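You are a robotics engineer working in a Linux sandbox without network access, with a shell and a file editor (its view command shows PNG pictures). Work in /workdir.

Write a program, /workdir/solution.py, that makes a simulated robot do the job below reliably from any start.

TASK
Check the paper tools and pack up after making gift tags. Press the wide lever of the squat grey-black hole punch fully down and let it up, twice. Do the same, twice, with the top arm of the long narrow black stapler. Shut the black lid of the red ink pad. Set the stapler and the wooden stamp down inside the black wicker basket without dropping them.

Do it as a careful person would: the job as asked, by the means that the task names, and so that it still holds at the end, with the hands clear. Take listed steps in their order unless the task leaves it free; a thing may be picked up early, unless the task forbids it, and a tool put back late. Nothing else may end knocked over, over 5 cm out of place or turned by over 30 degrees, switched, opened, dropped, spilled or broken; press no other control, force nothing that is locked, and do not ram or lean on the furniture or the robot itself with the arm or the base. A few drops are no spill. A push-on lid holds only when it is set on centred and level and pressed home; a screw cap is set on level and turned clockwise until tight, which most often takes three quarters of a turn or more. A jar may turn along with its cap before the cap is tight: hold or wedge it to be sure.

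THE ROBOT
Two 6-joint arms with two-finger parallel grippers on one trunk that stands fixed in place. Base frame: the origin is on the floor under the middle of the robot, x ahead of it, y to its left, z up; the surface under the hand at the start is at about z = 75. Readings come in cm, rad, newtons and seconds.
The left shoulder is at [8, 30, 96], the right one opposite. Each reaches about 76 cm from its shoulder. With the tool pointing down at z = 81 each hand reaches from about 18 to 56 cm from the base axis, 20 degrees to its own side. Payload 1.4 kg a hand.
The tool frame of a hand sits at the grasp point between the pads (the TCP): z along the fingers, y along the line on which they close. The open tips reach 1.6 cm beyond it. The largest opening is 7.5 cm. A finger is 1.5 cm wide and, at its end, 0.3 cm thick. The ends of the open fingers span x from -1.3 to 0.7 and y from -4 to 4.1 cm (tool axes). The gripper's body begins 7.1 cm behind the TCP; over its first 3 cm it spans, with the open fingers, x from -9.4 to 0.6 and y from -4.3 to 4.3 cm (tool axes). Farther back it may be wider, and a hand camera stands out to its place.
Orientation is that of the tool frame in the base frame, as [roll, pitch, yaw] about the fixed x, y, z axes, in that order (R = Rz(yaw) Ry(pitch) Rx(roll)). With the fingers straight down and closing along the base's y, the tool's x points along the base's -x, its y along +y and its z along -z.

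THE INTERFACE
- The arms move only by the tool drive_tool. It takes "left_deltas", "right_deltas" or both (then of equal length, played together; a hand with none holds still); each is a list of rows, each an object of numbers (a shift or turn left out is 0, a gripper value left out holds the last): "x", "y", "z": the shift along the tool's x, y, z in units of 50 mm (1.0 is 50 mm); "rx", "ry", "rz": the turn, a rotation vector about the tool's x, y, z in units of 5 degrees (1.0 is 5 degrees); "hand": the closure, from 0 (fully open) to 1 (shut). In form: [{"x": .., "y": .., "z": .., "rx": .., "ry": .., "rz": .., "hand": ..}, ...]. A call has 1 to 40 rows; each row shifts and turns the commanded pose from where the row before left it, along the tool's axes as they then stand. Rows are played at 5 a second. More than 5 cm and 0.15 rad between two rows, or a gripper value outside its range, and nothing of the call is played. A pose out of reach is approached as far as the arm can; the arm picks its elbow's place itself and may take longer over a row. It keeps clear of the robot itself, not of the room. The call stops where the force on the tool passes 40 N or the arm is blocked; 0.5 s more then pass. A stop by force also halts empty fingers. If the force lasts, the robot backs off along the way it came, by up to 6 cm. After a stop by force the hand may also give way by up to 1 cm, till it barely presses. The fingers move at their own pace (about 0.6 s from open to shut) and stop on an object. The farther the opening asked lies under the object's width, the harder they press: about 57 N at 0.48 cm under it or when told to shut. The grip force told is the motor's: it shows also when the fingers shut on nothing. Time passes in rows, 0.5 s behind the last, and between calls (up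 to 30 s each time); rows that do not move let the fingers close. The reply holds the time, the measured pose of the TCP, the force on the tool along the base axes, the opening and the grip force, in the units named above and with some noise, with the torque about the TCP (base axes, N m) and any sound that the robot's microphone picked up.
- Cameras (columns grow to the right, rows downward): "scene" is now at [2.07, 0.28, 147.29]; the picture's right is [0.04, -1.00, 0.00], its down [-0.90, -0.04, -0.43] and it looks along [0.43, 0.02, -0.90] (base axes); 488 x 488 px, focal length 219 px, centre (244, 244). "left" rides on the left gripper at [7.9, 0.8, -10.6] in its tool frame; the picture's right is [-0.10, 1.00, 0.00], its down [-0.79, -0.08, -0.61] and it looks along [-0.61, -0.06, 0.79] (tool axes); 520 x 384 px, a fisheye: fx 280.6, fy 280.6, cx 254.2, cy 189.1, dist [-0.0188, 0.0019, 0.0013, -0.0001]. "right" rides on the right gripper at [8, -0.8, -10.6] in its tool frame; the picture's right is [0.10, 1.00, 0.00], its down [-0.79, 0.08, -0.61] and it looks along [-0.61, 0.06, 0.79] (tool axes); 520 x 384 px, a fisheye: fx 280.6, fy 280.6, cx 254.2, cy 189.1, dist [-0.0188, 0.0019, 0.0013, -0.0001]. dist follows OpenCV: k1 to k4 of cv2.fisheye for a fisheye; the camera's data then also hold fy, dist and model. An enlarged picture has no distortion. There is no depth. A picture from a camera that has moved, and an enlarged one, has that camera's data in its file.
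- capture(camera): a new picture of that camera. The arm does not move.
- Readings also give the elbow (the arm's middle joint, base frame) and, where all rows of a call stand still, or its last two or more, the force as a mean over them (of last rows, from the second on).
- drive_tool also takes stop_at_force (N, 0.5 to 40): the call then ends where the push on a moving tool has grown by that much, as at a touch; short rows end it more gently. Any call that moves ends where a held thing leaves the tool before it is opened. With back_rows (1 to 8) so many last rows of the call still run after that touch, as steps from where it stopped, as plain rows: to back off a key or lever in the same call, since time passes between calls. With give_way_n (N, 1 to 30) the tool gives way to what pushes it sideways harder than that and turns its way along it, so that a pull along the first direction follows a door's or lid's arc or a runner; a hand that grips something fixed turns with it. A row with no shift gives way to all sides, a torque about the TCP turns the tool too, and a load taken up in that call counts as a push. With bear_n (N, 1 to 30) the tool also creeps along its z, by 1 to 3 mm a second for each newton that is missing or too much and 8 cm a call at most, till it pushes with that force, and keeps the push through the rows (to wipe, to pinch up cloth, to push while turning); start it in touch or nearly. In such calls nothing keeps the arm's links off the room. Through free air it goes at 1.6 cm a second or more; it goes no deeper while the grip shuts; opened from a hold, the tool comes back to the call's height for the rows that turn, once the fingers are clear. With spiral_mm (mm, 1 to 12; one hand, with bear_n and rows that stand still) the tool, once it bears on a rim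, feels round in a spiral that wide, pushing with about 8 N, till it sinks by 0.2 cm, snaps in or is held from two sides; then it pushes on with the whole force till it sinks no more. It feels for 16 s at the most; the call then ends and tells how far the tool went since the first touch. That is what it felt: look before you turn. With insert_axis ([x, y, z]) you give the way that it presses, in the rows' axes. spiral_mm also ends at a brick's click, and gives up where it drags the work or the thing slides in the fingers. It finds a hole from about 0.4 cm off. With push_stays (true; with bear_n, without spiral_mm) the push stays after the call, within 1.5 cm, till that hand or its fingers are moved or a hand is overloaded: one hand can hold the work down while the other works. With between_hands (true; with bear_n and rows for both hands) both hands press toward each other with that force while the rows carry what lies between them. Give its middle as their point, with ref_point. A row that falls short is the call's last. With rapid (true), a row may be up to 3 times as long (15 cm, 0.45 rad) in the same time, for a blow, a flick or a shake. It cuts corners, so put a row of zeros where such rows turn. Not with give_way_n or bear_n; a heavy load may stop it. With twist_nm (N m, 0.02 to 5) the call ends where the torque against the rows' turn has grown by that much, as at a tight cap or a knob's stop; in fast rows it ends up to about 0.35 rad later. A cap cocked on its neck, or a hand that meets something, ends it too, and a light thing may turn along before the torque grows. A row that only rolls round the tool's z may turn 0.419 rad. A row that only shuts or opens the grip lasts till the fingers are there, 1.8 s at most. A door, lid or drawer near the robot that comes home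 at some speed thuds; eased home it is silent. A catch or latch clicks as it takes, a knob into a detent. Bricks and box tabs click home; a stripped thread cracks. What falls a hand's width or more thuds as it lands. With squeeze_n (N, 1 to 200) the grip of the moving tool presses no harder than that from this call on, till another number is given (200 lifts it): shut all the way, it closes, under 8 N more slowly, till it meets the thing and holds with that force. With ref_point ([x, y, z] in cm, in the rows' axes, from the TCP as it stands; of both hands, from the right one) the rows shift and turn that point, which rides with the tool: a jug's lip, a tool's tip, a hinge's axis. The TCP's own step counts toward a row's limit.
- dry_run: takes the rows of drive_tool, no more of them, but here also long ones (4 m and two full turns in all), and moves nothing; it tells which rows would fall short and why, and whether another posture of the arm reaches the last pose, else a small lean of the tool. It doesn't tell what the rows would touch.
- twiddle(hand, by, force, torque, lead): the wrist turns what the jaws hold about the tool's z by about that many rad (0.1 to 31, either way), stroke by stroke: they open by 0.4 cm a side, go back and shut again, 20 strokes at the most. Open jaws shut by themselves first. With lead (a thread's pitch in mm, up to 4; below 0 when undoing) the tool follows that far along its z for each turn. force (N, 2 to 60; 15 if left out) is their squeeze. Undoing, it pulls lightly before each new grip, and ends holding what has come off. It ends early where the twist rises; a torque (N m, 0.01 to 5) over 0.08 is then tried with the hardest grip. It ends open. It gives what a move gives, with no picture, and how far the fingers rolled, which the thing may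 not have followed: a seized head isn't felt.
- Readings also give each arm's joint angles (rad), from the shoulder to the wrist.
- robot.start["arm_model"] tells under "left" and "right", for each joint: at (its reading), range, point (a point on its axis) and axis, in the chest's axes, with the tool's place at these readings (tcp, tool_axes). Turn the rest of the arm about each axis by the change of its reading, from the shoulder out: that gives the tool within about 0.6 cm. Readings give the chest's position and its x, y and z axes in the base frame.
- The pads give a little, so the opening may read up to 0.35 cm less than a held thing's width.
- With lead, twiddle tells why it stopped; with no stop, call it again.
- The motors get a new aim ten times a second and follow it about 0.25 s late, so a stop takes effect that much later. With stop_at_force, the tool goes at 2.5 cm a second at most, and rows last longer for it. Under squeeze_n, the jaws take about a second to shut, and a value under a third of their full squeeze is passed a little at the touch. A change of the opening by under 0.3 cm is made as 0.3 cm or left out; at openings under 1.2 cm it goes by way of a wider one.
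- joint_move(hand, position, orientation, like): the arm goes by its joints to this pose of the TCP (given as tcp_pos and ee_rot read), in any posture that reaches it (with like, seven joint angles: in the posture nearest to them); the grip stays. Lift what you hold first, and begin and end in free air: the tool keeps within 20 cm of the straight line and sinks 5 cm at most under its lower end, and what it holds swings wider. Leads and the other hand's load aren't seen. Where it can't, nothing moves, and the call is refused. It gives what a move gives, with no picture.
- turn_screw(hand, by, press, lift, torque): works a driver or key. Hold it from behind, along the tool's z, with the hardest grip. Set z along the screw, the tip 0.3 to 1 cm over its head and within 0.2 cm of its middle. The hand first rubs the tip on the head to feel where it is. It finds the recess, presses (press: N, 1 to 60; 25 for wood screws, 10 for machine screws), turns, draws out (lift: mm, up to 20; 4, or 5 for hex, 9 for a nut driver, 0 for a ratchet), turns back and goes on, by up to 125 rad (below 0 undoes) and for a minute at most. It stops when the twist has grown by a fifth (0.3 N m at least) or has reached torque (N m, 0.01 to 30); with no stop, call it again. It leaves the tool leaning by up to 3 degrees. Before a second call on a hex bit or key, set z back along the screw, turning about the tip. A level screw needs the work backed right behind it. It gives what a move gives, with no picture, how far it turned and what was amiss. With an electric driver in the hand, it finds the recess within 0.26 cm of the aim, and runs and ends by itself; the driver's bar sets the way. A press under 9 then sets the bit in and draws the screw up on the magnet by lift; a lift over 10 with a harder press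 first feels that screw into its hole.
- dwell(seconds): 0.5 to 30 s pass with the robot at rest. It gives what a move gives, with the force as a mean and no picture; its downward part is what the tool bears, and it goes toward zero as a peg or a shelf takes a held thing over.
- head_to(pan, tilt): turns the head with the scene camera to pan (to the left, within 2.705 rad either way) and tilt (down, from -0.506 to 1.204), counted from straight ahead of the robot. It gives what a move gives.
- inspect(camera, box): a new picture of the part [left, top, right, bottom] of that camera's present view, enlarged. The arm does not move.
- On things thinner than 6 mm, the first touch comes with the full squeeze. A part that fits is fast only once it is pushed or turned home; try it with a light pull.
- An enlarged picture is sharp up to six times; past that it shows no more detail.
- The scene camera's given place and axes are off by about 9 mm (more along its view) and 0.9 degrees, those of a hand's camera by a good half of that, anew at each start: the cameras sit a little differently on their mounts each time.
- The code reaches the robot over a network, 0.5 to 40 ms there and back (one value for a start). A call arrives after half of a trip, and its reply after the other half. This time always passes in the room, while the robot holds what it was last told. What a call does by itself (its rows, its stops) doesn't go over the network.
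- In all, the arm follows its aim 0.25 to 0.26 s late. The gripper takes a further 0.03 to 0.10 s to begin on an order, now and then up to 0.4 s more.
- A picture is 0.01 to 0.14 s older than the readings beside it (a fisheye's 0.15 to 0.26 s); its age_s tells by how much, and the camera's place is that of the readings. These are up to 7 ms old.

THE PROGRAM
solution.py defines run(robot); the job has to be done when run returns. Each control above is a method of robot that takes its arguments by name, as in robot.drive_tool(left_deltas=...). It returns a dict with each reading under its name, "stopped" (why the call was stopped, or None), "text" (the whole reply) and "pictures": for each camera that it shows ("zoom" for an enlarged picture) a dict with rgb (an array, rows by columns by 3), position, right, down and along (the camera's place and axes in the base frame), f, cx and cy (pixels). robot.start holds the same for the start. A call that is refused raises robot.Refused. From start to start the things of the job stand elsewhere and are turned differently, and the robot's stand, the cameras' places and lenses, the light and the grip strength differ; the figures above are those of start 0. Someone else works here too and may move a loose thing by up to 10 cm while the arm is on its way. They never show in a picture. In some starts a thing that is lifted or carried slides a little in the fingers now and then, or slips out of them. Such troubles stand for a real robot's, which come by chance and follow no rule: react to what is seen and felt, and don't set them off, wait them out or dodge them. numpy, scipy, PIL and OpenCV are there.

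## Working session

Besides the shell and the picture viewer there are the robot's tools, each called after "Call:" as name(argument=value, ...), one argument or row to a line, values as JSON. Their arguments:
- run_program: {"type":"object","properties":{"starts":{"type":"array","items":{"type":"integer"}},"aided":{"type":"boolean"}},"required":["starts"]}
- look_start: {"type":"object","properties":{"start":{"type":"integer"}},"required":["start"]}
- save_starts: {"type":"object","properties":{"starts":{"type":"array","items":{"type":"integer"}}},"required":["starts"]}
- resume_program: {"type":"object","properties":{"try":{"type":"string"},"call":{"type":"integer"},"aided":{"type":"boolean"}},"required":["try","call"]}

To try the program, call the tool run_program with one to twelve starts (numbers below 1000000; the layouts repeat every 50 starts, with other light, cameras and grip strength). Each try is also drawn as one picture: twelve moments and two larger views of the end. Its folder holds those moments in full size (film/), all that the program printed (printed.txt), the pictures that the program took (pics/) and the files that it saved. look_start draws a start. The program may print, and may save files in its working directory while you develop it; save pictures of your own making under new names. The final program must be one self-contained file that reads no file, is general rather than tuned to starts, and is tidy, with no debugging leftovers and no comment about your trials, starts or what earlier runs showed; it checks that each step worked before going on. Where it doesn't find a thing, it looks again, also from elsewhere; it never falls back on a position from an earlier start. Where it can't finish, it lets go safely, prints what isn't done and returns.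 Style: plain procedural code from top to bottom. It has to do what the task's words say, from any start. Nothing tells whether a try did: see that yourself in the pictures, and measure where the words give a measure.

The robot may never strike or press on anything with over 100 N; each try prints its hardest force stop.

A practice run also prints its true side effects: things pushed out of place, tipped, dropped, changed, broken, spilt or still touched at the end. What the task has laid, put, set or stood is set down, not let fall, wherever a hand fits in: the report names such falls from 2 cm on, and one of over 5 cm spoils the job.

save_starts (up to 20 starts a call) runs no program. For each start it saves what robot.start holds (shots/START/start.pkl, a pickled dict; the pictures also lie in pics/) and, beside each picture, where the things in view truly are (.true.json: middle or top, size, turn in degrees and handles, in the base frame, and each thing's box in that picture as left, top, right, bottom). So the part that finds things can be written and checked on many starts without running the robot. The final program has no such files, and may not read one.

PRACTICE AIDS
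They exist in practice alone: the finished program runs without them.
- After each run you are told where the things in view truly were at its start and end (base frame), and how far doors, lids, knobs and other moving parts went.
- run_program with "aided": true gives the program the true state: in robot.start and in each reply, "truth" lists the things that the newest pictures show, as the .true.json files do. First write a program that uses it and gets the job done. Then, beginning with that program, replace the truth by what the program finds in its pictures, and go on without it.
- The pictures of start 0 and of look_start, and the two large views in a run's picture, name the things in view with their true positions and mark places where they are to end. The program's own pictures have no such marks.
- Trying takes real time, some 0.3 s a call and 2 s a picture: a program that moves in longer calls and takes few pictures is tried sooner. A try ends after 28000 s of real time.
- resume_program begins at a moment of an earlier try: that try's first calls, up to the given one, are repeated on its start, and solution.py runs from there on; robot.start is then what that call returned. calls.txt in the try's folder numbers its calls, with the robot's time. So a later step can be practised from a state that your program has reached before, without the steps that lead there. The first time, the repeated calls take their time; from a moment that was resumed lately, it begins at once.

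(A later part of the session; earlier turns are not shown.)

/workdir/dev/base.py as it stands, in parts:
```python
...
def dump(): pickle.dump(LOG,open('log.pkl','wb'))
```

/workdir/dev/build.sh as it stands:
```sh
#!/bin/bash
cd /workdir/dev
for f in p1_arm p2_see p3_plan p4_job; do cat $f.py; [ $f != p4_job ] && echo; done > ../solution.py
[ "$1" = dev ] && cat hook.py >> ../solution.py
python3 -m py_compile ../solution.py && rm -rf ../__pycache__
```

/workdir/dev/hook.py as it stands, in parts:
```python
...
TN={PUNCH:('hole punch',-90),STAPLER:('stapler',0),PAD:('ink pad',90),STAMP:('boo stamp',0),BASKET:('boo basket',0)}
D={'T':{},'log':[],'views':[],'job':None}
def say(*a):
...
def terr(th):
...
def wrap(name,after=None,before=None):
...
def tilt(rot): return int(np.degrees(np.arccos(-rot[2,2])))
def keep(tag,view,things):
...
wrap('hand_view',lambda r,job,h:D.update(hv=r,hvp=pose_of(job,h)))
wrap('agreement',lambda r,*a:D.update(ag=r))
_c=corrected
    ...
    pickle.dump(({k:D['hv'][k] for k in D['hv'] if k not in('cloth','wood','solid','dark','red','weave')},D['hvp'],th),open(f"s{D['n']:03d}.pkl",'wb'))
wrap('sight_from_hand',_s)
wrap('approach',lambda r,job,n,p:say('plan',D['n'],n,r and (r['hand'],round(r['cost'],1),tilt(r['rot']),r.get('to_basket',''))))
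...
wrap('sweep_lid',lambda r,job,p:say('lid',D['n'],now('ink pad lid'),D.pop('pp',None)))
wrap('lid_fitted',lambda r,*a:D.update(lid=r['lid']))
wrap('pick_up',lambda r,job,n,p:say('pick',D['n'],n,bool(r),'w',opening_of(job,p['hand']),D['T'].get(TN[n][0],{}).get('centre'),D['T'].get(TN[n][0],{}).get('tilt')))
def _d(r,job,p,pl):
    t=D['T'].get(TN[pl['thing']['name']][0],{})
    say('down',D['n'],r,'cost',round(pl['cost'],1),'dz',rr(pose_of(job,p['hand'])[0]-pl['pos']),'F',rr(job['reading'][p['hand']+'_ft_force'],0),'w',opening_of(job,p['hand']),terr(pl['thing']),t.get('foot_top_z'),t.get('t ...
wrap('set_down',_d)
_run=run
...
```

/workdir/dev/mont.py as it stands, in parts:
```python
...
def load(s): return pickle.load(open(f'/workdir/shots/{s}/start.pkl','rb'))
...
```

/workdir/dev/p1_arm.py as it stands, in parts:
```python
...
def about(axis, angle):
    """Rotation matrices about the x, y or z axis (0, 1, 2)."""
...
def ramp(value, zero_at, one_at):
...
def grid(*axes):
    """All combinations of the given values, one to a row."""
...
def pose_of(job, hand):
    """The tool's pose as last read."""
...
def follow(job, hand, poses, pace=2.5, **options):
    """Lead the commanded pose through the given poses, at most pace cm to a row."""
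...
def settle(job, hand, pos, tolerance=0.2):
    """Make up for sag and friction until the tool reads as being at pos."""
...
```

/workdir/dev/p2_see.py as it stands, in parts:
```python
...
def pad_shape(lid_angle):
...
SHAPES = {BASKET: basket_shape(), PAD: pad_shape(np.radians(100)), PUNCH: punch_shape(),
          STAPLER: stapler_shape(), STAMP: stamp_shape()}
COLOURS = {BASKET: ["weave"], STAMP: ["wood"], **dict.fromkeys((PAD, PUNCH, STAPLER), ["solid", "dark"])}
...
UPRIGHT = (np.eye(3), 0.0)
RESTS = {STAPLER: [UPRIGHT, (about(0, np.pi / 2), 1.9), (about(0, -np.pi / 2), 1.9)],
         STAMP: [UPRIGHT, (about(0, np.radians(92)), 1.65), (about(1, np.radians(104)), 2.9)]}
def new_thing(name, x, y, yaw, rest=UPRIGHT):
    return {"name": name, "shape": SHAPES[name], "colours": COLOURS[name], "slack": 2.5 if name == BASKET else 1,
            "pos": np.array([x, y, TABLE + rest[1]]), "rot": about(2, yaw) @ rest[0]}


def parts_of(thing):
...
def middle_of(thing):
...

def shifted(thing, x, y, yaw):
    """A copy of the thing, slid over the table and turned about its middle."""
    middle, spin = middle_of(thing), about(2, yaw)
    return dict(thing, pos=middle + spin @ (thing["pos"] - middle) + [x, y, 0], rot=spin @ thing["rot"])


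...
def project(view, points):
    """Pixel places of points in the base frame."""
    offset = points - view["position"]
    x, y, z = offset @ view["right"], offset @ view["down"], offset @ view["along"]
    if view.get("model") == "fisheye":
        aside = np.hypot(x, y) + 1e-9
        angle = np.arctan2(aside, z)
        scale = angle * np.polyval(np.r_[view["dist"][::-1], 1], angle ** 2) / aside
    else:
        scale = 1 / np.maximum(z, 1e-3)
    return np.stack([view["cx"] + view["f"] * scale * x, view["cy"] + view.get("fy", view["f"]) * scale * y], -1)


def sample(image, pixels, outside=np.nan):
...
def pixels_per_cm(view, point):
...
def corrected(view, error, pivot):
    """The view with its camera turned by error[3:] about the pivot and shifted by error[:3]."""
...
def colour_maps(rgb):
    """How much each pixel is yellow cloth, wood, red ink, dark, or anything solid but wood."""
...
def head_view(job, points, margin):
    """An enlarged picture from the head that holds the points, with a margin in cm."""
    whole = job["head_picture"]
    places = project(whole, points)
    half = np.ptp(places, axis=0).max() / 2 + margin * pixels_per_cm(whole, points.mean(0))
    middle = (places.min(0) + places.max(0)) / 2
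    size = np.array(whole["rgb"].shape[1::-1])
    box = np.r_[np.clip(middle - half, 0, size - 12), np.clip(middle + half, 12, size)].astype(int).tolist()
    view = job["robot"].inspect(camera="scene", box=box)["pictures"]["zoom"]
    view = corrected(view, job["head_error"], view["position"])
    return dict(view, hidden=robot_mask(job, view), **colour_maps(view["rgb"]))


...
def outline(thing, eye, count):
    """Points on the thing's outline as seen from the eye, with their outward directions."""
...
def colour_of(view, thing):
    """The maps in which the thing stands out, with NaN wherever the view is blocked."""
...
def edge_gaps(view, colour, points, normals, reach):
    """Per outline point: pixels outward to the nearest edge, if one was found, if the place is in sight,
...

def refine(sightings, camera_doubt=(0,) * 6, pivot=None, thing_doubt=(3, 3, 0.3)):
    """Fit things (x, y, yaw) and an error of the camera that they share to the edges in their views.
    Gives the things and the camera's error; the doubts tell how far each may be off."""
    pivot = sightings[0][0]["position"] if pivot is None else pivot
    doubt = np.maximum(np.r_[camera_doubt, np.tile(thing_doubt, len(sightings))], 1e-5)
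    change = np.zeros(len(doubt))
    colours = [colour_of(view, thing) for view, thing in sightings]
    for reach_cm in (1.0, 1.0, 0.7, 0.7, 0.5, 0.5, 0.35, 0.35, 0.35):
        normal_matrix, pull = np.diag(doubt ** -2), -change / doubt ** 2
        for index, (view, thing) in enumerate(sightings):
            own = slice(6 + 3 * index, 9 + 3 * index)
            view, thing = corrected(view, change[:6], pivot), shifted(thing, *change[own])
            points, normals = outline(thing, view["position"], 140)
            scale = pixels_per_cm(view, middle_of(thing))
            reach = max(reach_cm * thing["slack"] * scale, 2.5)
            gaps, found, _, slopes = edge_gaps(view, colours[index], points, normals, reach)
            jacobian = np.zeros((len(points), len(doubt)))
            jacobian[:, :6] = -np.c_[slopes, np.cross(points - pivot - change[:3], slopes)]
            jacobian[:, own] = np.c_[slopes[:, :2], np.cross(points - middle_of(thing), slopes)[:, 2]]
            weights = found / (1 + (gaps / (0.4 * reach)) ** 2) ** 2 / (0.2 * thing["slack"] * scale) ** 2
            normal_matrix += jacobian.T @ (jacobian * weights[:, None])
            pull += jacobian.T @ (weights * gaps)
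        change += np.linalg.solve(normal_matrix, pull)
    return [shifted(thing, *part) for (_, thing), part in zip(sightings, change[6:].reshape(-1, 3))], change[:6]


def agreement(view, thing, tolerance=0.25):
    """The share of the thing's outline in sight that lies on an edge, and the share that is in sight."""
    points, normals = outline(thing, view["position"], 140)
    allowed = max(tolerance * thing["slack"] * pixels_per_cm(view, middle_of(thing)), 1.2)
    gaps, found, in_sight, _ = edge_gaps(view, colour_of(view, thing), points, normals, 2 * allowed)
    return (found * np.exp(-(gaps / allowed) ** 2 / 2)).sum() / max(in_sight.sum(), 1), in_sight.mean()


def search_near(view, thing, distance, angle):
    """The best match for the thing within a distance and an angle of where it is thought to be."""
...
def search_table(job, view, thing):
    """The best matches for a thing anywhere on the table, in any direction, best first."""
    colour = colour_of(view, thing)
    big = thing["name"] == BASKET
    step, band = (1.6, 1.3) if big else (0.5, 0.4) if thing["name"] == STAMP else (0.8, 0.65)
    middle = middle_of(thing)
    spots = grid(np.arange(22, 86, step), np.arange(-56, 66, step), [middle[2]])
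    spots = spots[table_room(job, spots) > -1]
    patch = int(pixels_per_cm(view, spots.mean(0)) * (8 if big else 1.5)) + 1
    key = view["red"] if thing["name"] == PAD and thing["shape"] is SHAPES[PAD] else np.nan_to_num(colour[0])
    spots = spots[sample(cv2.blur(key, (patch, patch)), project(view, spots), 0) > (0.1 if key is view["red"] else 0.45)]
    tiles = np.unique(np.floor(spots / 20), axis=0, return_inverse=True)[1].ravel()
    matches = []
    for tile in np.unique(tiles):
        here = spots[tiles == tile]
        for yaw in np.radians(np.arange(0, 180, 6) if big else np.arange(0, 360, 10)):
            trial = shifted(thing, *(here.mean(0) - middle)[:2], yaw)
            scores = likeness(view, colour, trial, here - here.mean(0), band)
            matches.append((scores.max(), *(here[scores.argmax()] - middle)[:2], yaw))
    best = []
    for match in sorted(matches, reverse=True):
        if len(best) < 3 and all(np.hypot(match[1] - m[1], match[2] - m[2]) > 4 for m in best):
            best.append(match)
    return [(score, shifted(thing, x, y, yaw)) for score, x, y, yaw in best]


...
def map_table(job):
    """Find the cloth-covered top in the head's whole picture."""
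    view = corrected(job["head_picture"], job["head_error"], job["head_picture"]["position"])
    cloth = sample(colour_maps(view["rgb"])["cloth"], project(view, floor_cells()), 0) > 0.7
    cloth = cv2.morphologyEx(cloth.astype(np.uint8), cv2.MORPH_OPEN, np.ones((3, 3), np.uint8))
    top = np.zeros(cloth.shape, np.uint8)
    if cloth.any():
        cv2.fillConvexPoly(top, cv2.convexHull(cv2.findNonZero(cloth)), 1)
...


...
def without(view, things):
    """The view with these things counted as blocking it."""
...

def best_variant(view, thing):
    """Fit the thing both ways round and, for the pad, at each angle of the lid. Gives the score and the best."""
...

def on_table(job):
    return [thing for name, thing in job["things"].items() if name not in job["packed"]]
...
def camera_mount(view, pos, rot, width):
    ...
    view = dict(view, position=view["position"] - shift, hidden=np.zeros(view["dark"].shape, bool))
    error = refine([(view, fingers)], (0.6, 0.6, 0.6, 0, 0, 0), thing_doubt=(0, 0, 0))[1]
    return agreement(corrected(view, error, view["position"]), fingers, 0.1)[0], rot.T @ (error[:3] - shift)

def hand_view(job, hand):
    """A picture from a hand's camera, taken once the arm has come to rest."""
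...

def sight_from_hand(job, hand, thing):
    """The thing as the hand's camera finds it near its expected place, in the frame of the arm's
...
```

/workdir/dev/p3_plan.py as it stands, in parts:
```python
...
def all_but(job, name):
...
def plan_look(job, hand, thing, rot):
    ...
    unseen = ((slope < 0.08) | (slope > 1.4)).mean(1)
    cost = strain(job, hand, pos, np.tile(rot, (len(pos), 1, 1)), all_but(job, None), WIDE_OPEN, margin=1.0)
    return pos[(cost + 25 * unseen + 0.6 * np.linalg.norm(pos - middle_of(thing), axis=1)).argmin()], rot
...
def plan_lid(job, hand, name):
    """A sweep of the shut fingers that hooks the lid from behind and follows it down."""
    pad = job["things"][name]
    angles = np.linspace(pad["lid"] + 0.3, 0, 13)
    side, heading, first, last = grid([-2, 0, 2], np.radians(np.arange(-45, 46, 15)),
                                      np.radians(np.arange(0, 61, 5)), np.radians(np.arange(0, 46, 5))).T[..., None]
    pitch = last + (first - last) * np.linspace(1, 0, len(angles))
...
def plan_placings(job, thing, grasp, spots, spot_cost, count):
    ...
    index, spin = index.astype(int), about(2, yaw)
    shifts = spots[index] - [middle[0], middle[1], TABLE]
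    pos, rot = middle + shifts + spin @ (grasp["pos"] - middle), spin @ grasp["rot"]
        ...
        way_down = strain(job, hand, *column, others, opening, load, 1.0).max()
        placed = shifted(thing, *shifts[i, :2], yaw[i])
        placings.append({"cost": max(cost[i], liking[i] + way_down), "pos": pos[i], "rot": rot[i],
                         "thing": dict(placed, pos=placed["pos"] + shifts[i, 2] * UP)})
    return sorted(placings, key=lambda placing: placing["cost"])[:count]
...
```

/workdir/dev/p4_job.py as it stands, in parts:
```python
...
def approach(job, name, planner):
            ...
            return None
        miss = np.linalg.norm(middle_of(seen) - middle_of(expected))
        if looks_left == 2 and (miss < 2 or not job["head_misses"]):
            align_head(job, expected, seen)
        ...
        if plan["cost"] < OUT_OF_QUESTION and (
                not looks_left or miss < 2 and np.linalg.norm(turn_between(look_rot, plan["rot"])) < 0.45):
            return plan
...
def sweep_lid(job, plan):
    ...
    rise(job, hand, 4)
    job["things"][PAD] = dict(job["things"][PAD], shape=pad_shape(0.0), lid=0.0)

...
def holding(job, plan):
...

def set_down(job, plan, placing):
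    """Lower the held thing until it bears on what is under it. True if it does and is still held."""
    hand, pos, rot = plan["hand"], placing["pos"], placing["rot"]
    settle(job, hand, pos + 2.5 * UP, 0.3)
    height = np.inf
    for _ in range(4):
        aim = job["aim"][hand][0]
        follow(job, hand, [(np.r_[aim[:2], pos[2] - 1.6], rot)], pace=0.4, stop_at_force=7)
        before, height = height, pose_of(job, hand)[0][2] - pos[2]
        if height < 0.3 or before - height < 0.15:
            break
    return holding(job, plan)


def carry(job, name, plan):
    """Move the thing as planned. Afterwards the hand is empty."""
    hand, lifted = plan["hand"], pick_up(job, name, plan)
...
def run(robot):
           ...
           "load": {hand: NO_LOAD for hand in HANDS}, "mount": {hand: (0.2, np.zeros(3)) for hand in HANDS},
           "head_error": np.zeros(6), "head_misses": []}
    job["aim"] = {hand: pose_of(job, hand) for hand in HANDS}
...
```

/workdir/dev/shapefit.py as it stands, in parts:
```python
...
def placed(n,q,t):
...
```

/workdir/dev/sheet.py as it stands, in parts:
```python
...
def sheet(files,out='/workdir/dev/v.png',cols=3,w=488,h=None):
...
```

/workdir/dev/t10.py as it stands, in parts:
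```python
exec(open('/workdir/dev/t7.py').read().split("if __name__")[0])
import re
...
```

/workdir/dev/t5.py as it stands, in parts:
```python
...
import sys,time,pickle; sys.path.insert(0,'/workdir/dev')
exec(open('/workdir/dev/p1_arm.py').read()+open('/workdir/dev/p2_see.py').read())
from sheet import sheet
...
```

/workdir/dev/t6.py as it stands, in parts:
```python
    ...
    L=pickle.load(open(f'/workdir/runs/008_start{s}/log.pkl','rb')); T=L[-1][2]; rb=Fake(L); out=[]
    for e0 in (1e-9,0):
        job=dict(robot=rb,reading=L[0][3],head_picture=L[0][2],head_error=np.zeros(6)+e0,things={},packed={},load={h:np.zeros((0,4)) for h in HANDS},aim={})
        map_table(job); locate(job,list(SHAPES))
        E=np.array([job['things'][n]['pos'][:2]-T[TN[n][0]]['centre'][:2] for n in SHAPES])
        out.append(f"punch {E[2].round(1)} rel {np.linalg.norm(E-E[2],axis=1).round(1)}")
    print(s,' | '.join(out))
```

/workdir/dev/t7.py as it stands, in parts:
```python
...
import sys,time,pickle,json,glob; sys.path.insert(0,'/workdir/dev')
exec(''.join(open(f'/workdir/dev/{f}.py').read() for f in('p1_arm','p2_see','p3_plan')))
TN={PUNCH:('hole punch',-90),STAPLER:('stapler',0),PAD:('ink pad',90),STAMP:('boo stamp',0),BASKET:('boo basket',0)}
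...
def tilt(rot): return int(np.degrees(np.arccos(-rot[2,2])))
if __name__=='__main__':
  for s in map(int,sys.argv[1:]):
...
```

```bash
cd /workdir; python3 - <<'EOF'
s=open('dev/p2_see.py').read()
# things
s=s.replace('''            "pos": np.array([x, y, TABLE + rest[1]]), "rot": about(2, yaw) @ rest[0]}
''','''            "pos": np.array([x, y, TABLE + rest[1]]), "rot": about(2, yaw) @ rest[0], "rest": rest[1]}


def with_lid(pad, angle):
    return dict(pad, shape=pad_shape(angle), lid=angle)


def resting_at(thing, level):
    return dict(thing, pos=np.r_[thing["pos"][:2], level + thing["rest"]])
''')
s=s.replace('''def shifted(thing''','''def top_of(thing):
    corners = np.vstack(parts_of(thing))
    return corners[corners[:, 2] > corners[:, 2].max() - 1].mean(0)


def shifted(thing''')
s=s.replace('''    view = corrected(view, job["head_error"], view["position"])
    return dict(view, hidden=robot_mask''','''    view = dict(view, position=view["position"] + job["head_error"])
    return dict(view, hidden=robot_mask''')
s=s.replace('''    view = corrected(job["head_picture"], job["head_error"], job["head_picture"]["position"])
''','''    view = job["head_picture"]
''')
a=s.index('def refine('); b=s.index('def agreement')
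s=s[:a]+'''def refine(view, thing, camera_doubt=(0,) * 6, thing_doubt=(3, 3, 0.3), error=(0,) * 6):
    """Fit the thing's place (x, y, yaw) and the camera's error (a shift, and a turn about the thing's top)
    to the edges in the view. The doubts tell how far each may be off. Gives the thing and the true view."""
    doubt = np.maximum(np.r_[camera_doubt, thing_doubt], 1e-5)
    change, pivot, colour = np.r_[error, 0.0, 0.0, 0.0], top_of(thing), colour_of(view, thing)
    for reach_cm in (1.0, 1.0, 0.7, 0.7, 0.5, 0.5, 0.35, 0.35, 0.35):
        seen_from, trial = corrected(view, change[:6], pivot), shifted(thing, *change[6:])
        points, normals = outline(trial, seen_from["position"], 140)
        scale = thing["slack"] * pixels_per_cm(seen_from, middle_of(trial))
        reach = max(reach_cm * scale, 2.5)
        gaps, found, _, slopes = edge_gaps(seen_from, colour, points, normals, reach)
        jacobian = np.c_[-slopes, -np.cross(points - pivot - change[:3], slopes),
                         slopes[:, :2], np.cross(points - middle_of(trial), slopes)[:, 2]]
        weights = found / (1 + (gaps / (0.4 * reach)) ** 2) ** 2 / (0.2 * scale) ** 2
        change += np.linalg.solve(np.diag(doubt ** -2) + jacobian.T @ (jacobian * weights[:, None]),
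                                  jacobian.T @ (weights * gaps) - change / doubt ** 2)
    return shifted(thing, *change[6:]), corrected(view, change[:6], pivot), change[:6]


'''+s[b:]
s=s.replace("Gives the thing and the true view.","Gives the thing, the view put right, and the error.").replace('''to the edges in the view. The doubts tell how far each may be off. Gives''','''to the edges in the view. The doubts tell how far each may be off.
    Gives''')
s=s.replace('''    key = view["red"] if thing["name"] == PAD and thing["shape"] is SHAPES[PAD] else np.nan_to_num(colour[0])
    spots = spots[sample(cv2.blur(key, (patch, patch)), project(view, spots), 0) > (0.1 if key is view["red"] else 0.45)]
''','''    key, least = (view["red"], 0.1) if thing.get("lid") else (np.nan_to_num(colour[0]), 0.45)
    spots = spots[sample(cv2.blur(key, (patch, patch)), project(view, spots), 0) > least]
''')
a=s.index('def best_variant'); b=s.index('def on_table')
s=s[:a]+'''def ink_shown(view, pad):
    ink = grid(np.linspace(-2.4, 2.4, 7), np.linspace(-4, 4, 7), [1.35]) @ pad["rot"].T + pad["pos"]
    return sample(view["red"], project(view, ink), 0).mean()


def merit(view, thing, tolerance=0.25):
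    """How well a thing fits a view from the head; a pad has to show as much ink as its lid leaves bare."""
    score, in_sight = agreement(view, thing, tolerance)
    if thing["name"] == PAD:
        score *= 1 - ramp(abs(ink_shown(view, thing) - ramp(thing["lid"], 0.15, 0.7)), 0.3, 1)
    return score * ramp(in_sight, 0.2, 0.4)


def lid_fitted(view, pad):
    """The pad with the angle of its lid as it shows in the view."""
    trials = [with_lid(pad, angle) for angle in np.radians(np.r_[0, 4:150:6])]
    trials = [refine(view, trial)[0] for trial in sorted(trials, key=lambda trial: -merit(view, trial, 0.4))[:4]]
    return max(trials, key=lambda trial: merit(view, trial, 0.15))


def inspected(job, thing, known):
    """Fit a thing, both ways round, to an enlarged picture from the head. Gives the merit and the thing."""
    view = without(head_view(job, np.vstack(parts_of(thing)), 5.0), known)
    fits = [refine(view, search_near(view, shifted(thing, 0, 0, yaw), 2.5, 10))[0] for yaw in (0, np.pi)]
    if thing["name"] == PAD:
        fits = [lid_fitted(view, fit) for fit in fits]
    best = fits[int(merit(view, fits[1], 0.15) > merit(view, fits[0], 0.15) + 0.02)]
    return merit(view, best), best


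def discover(job, view, name, before):
    """Find a thing where it was before, else anywhere on the table, upright or fallen over. None if it isn't seen."""
    known = on_table(job)
    best = inspected(job, before, known) if before else (0, None)
    starts = [new_thing(name, 0, 0, 0, rest) for rest in RESTS.get(name, [UPRIGHT])]
    if name == PAD:
        starts = [with_lid(starts[0], angle) for angle in np.radians([100, 0])]
    for start in starts:
        for likely, thing in search_table(job, without(view, known), start) if best[0] < 0.75 else ():
            if likely > 0.55 and best[0] < 0.75:
                best = max(best, inspected(job, thing, known), key=lambda fit: fit[0])
    return best[1] if best[0] > 0.5 else None


def locate(job, names):
    """Bring the places of these things up to date, from the head; those not found are forgotten.
    Gives the view of the table."""
    view = head_view(job, grid([26, 84], [-46, 60], [TABLE]), 0)
    things, doubtful = job["things"], {}
    for name in names:
        doubtful[name] = resting_at(things.pop(name), TABLE) if name in things else None
        if doubtful[name]:
            clear = without(view, on_table(job))
            thing = refine(clear, search_near(clear, doubtful[name], 1.5, 5))[0]
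            if merit(clear, thing) > 0.75:
                things[name] = thing
                del doubtful[name]
    for name, before in doubtful.items():
        thing = discover(job, view, name, before)
        if thing:
            things[name] = thing
    for name, (pos, rot, length) in job["packed"].items() if BASKET in things else ():
        axes = things[BASKET]["rot"] @ about(2, np.pi * (things[BASKET]["rot"][:, 0] @ length < 0))
        things[name] = dict(things[name], pos=things[BASKET]["pos"] + axes @ pos, rot=axes @ rot)
    return view


'''+s[b:]
s=s.replace('''    error = refine([(view, fingers)], (0.6, 0.6, 0.6, 0, 0, 0), thing_doubt=(0, 0, 0))[1]
    return agreement(corrected(view, error, view["position"]), fingers, 0.1)[0], rot.T @ (error[:3] - shift)''','''    _, view, error = refine(view, fingers, (0.6, 0.6, 0.6, 0, 0, 0), (0, 0, 0))
    return agreement(view, fingers, 0.1)[0], rot.T @ (error[:3] - shift)''')
a=s.index('def sight_from_hand')
s=s[:a]+'''def fit_from_hand(view, thing, tool_rot):
    """Fit a thing near its expected place to a hand's view. A hand held out sideways sags below its
    reading, so the thing may seem to float. Gives the merit and the thing as placed for the readings."""
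    thing, sag = resting_at(thing, TABLE), 0.35 + 1.1 * (1 - tool_rot[2, 2] ** 2)
    fits = []
    for drop in sag * np.array([-0.5, 0.3, 1.1, 1.9]):
        guess = search_near(dict(view, position=view["position"] - drop * UP), thing, 4.5, 15)
        fit, seen_from, error = refine(view, guess, (0, 0, sag, 0.07, 0.07, 0), error=(0, 0, -drop, 0, 0, 0))
        score, in_sight = agreement(seen_from, fit)
        fits.append((score * ramp(in_sight, 0.3, 0.5) - 0.015 * (error[2] / sag) ** 2, resting_at(fit, TABLE - error[2])))
    return max(fits, key=lambda fit: fit[0])


def sight_from_hand(job, hand, thing):
    """The thing as the hand's camera finds it, or None."""
    score, seen = fit_from_hand(hand_view(job, hand), thing, pose_of(job, hand)[1])
    return seen if score > 0.5 else None


def align_head(job, expected, seen):
    """Shift the head's picture of the table toward where the hands find things."""
    job["head_misses"].append(job["head_error"] + (middle_of(seen) - middle_of(expected)) * [1, 1, 0])
    shift = np.median(job["head_misses"], axis=0) - job["head_error"]
    job["head_error"] = job["head_error"] + shift
    job["things"] = {name: dict(thing, pos=thing["pos"] + shift) for name, thing in job["things"].items()}
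'''
open('dev/p2_see.py','w').write(s)

s=open('dev/p3_plan.py').read()
s=s.replace("shifts = spots[index] - [middle[0], middle[1], TABLE]",'shifts = spots[index] - [middle[0], middle[1], thing["pos"][2] - thing["rest"]]')
s=s.replace('''        placed = shifted(thing, *shifts[i, :2], yaw[i])
        placings.append({"cost": max(cost[i], liking[i] + way_down), "pos": pos[i], "rot": rot[i],
                         "thing": dict(placed, pos=placed["pos"] + shifts[i, 2] * UP)})''','''        placings.append({"cost": max(cost[i], liking[i] + way_down), "pos": pos[i], "rot": rot[i],
                         "thing": resting_at(shifted(thing, *shifts[i, :2], yaw[i]), spots[0, 2])})''')
s=s.replace("WIDE_OPEN, margin=1.0)","WIDE_OPEN, margin=1.5)")
open('dev/p3_plan.py','w').write(s)

s=open('dev/p4_job.py').read()
s=s.replace('"head_error": np.zeros(6)','"head_error": np.zeros(3)')
s=s.replace('''        miss = np.linalg.norm(middle_of(seen) - middle_of(expected))
        if looks_left == 2 and (miss < 2 or not job["head_misses"]):''','''        miss = np.linalg.norm(middle_of(seen) - middle_of(expected))
        if looks_left == 2 and look_rot[2, 2] < -0.9 and (miss < 2 or not job["head_misses"]):''')
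s=s.replace("not looks_left or miss < 2 and","not looks_left or miss < 1.5 and")
s=s.replace('''job["things"][PAD] = dict(job["things"][PAD], shape=pad_shape(0.0), lid=0.0)''','''job["things"][PAD] = with_lid(job["things"][PAD], 0.0)''')
s=s.replace('''            pad = job["things"][name]
            pad = job["things"][name] = lid_fitted(
                without(head_view(job, np.vstack(parts_of(pad)), 6.0), all_but(job, name)), pad)
''','''            pad = job["things"][name] = inspected(job, job["things"][name], all_but(job, name))[1]
''')
a=s.index('def set_down'); b=s.index('def carry')
s=s[:a]+'''def set_down(job, plan, placing):
    """Lower the held thing in small steps until the hand no longer follows. True if it is still held then."""
    hand, pos, rot = plan["hand"], placing["pos"], placing["rot"]
    settle(job, hand, pos + 3 * UP, 0.3)
    heights = []
    for step in (2.2,) + (0.8,) * 8:
        ran = follow(job, hand, [(job["aim"][hand][0] - step * UP, rot)], pace=0.4)
        heights.append(pose_of(job, hand)[0][2] - pos[2])
        pushing = pose_of(job, hand)[0][2] - job["aim"][hand][0][2]
        if not ran or pushing > 3 or len(heights) > 2 and pushing > 1.5 and heights[-2] - heights[-1] < 0.25:
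            break
    follow(job, hand, [(job["aim"][hand][0] + 0.7 * pushing * UP, rot)], pace=0.5)
    return holding(job, plan)


'''+s[b:]
open('dev/p4_job.py','w').write(s)

s=open('dev/hook.py').read()
a=s.index("wrap('agreement'"); b=s.index("wrap('sight_from_hand'")
s=s[:a]+'''wrap('fit_from_hand',lambda r,*a:D.update(fit=r))
def _s(r,job,h,th):
    sc,f=D['fit']
    say('sight',D['n'],h,terr(f),'z',round(f['pos'][2]-f['rest']-TABLE,1),round(sc,2),'mount',round(job['mount'][h][0],2)); keep('hand',D['hv'],[(th,(255,0,0)),(f,(0,0,255))])
    pickle.dump(({k:D['hv'][k] for k in D['hv'] if k not in('cloth','wood','solid','dark','red','weave')},D['hvp'],th),open(f"s{D['n']:03d}.pkl",'wb'))
'''+s[b:]
s=s.replace("wrap('lid_fitted',lambda r,*a:D.update(lid=r['lid']))","wrap('inspected',lambda r,*a:say('  insp',terr(r[1]),round(r[0],2),int(np.degrees(r[1].get('lid',0))) or ''))")
s=s.replace("def _d(r,job,p,pl):","""wrap('follow',lambda r,job,h,*a,**k:D.setdefault('zz',[]).append(f"{pose_of(job,h)[0][2]-job['aim'][h][0][2]:.1f}/{pose_of(job,h)[0][2]-TABLE:.1f}/{job['reading'][h+'_ft_force'][2]:.0f}N/{(D['T'].get(TN[D['nm']][0],{}).get('foot_top_z') or [0])[0]-75:.1f}") if D.get('nm') else None)
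def _d(r,job,p,pl):
    D['nm']=None; say('   lower',D.pop('zz')[-7:])""")
s=s.replace("wrap('set_down',_d)","wrap('set_down',_d,lambda job,p,pl:D.update(nm=pl['thing']['name']))")
open('dev/hook.py','w').write(s)
for f in('t5','t6','t7'):
    s=open(f'dev/{f}.py').read().replace("head_error=np.zeros(6)+e0","head_error=np.zeros(3)").replace("head_error=np.zeros(6)","head_error=np.zeros(3)").replace("(1e-9,0)","(0,)").replace("""out.append(f"punch""","""out.append(f"{np.degrees(job['things'][PAD]['lid']):.0f} punch""")
    open(f'dev/{f}.py','w').write(s)
EOF
cat > dev/t11.py <<'EOF'
# regression: saved hand sights
exec(open('/workdir/dev/t7.py').read().split("if __name__")[0])
from sheet import sheet
import re
ims=[];seen=set();out=[]
for f in sorted(sum([glob.glob(f'/workdir/runs/{p}/s[0-9]*.pkl') for p in sys.argv[1:]],[])):
    v,(pos,rot),th=pickle.load(open(f,'rb')); v.update(colour_maps(v['rgb']))
    key=(f.split('/')[-2],th['name'],tilt(rot)//3)
    if key in seen: continue
    seen.add(key)
    th=dict(th,colours=COLOURS[th['name']],rest=th.get('rest',0.))
    sc,t=fit_from_hand(v,th,rot)
    out.append(f"{key[0][9:]} {th['name'][-5:]} {tilt(rot)} {(t['pos']-th['pos']).round(1)} {sc:.2f}".replace('  ',' '))
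    im=v['rgb'][...,::-1].copy()
    for q in project(v,outline(t,v['position'],140)[0]): cv2.circle(im,tuple(q.astype(int).tolist()),1,(0,0,255),-1)
    cv2.putText(im,f"{f[14:-4]} {sc:.2f}",(5,20),0,.7,(255,0,0),2); ims.append((sc,im))
print(' | '.join(out))
sheet([im for sc,im in sorted(ims,key=lambda a:a[0])[:8]],cols=4,w=400,h=296)
EOF
python3 dev/t6.py & python3 dev/t11.py '012_*' 011_start17; wait
```

```text
17 punch 8 [-0.3 -0.5 -0.1] 0.86 | 17 apler 7 [ 0.1 -0.6 0.2] 0.93 | 17 k pad 29 [ 0.3 0.5 -0.7] 0.92 | 17 apler 20 [-0.  0.3 0.3] 0.89 | 17 stamp 40 [ 0.2 -0.6 -0.5] 0.76 | 17 stamp 5 [-0.7 0.9 0.6] 0.91 | 1 punch 11 [0.8 1.5 1. ] 0.86 | 1 apler 13 [ 0.1 -1.2 0.4] 0.94 | 1 k pad 50 [-0.1 0.6 2.1] 0.68 | 1 apler 30 [-0.4 -0.7 0.3] 0.95 | 1 stamp 57 [-0.5 0.7 2.3] 0.71 | 1 stamp 4 [ 0.1 -0.6 0.4] 0.94 | 20 punch 8 [-1.  0.5 0.4] 0.87 | 20 apler 13 [ 1.1 -1.8 0.4] 0.87 | 20 apler 26 [0. 0.5 0.4] 0.91 | 20 k pad 40 [0.1 0.4 0.2] 0.77 | 20 apler 15 [ 0.8 -1.7 1.2] 0.80 | 20 stamp 51 [-1.1 -0.6 2.8] 0.81 | 20 stamp 50 [-1.1 -0.5 3. ] 0.79 | 21 punch 8 [-0.6 3.6 0.2] 0.92 | 21 apler 13 [-0.2 0.1 0.1] 0.95 | 21 k pad 45 [-0.3 0.5 0.3] 0.75 | 26 punch 8 [-0.3 0.7 0. ] 0.93 | 26 apler 21 [1.3 0.7 0.1] 0.92 | 26 k pad 45 [-0.3 0.1 -0.9] 0.81 | 26 apler 40 [ 1. -0.7 0.5] 0.74 | 26 apler 34 [ 0.6 0.4 -0.3] 0.95 | 26 stamp 60 [-1.1 -0.4 0.3] 0.66 | 26 stamp 13 [0.3 0.4 0.9] 0.83 | 26 stamp 4 [-0.2 0.2 0.7] 0.87 | 3 punch 8 [-0.2 0.3 0.4] 0.80 | 3 apler 8 [ 0.3 -0.1 0.2] 0.97 | 3 k pad 45 [0.1 0.1 0.1] 0.67 | 3 apler 45 [-0.7 -2.4 2. ] 0.69 | 4 punch 11 [-1.1 -0.7 0.4] 0.80 | 4 apler 8 [ 0.5 -0.5 0.3] 0.97 | 4 k pad 45 [-0.4 0.4 0.5] 0.88 | 4 apler 10 [-0. -0.1 0.6] 0.93 | 4 apler 15 [-0. -0.5 0.4] 0.87 | 4 stamp 61 [-0.6 -0.4 0.8] 0.65 | 4 stamp 9 [-0.2 -0.3 0.5] 0.93
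1 100 punch [-1.2 -0.9] rel [0.6 0.1 0.  0.3 0.3]
3 100 punch [0.3 0.6] rel [0.3 0.1 0.  0.1 0.2]
4 100 punch [1.5 2.2] rel [0.6 0.3 0.  0.2 0.7]
6 100 punch [ 0.9 -0.7] rel [0.4 0.5 0.  0.5 0.2]
8 100 punch [-0.9  1.6] rel [0.4 0.3 0.  0.3 0.4]
12 94 punch [ 0.8 -0.8] rel [0.6 0.3 0.  0.3 0.2]
17 100 punch [-1.2  0.8] rel [0.3 0.3 0.  0.1 0.3]
23 100 punch [ 0.5 -0. ] rel [1.  0.2 0.  0.2 0.7]
```

View /workdir/dev/v.png

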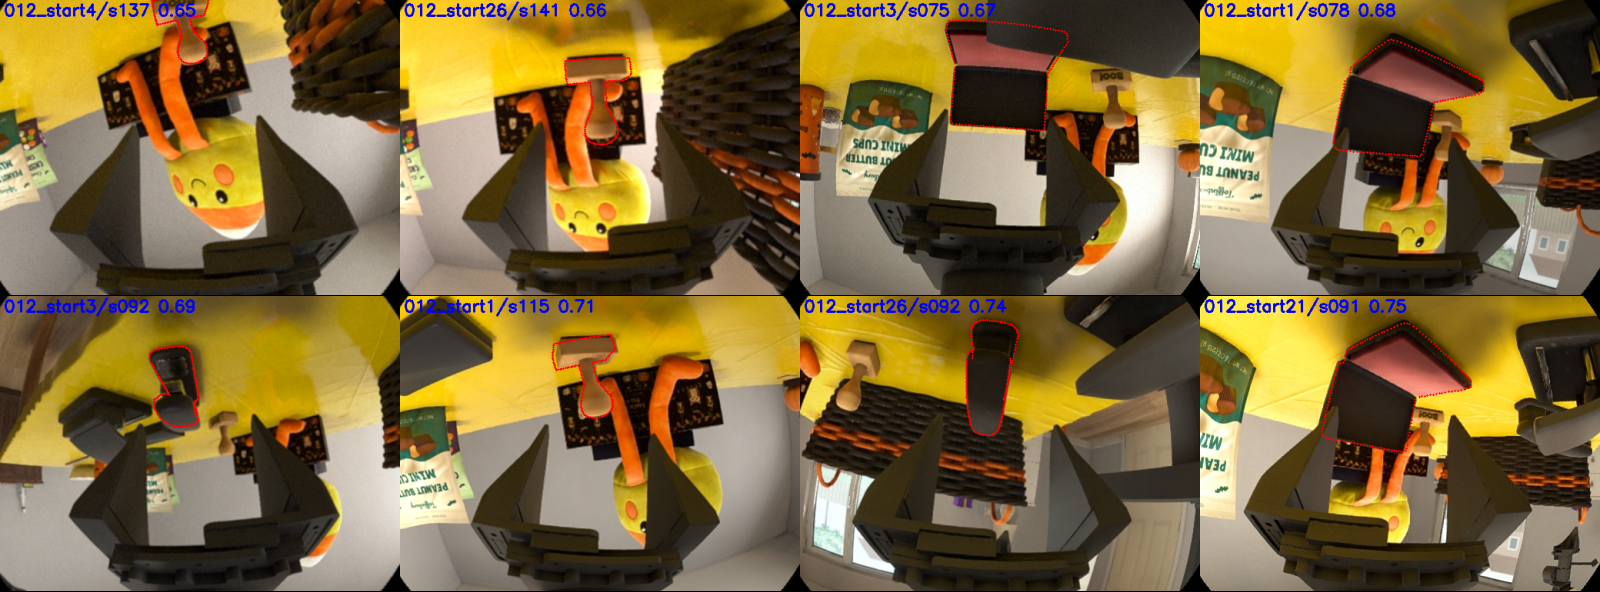

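```bash
cd /workdir; dev/build.sh dev; cat > dev/sum.sh <<'EOF'
#!/bin/bash
# compact digest of run logs: sum.sh 013
for d in /workdir/runs/$1_start*; do echo "== ${d##*/} $(tail -1 $d/log.txt)"
grep -E "${2:-STOP|MOVED|ROUTE|None|False [0-9w]|LYING|pick|down|lower}" $d/log.txt | cut -c1-${3:-170}; done
EOF
chmod +x dev/sum.sh
```

```text
(no output)
```

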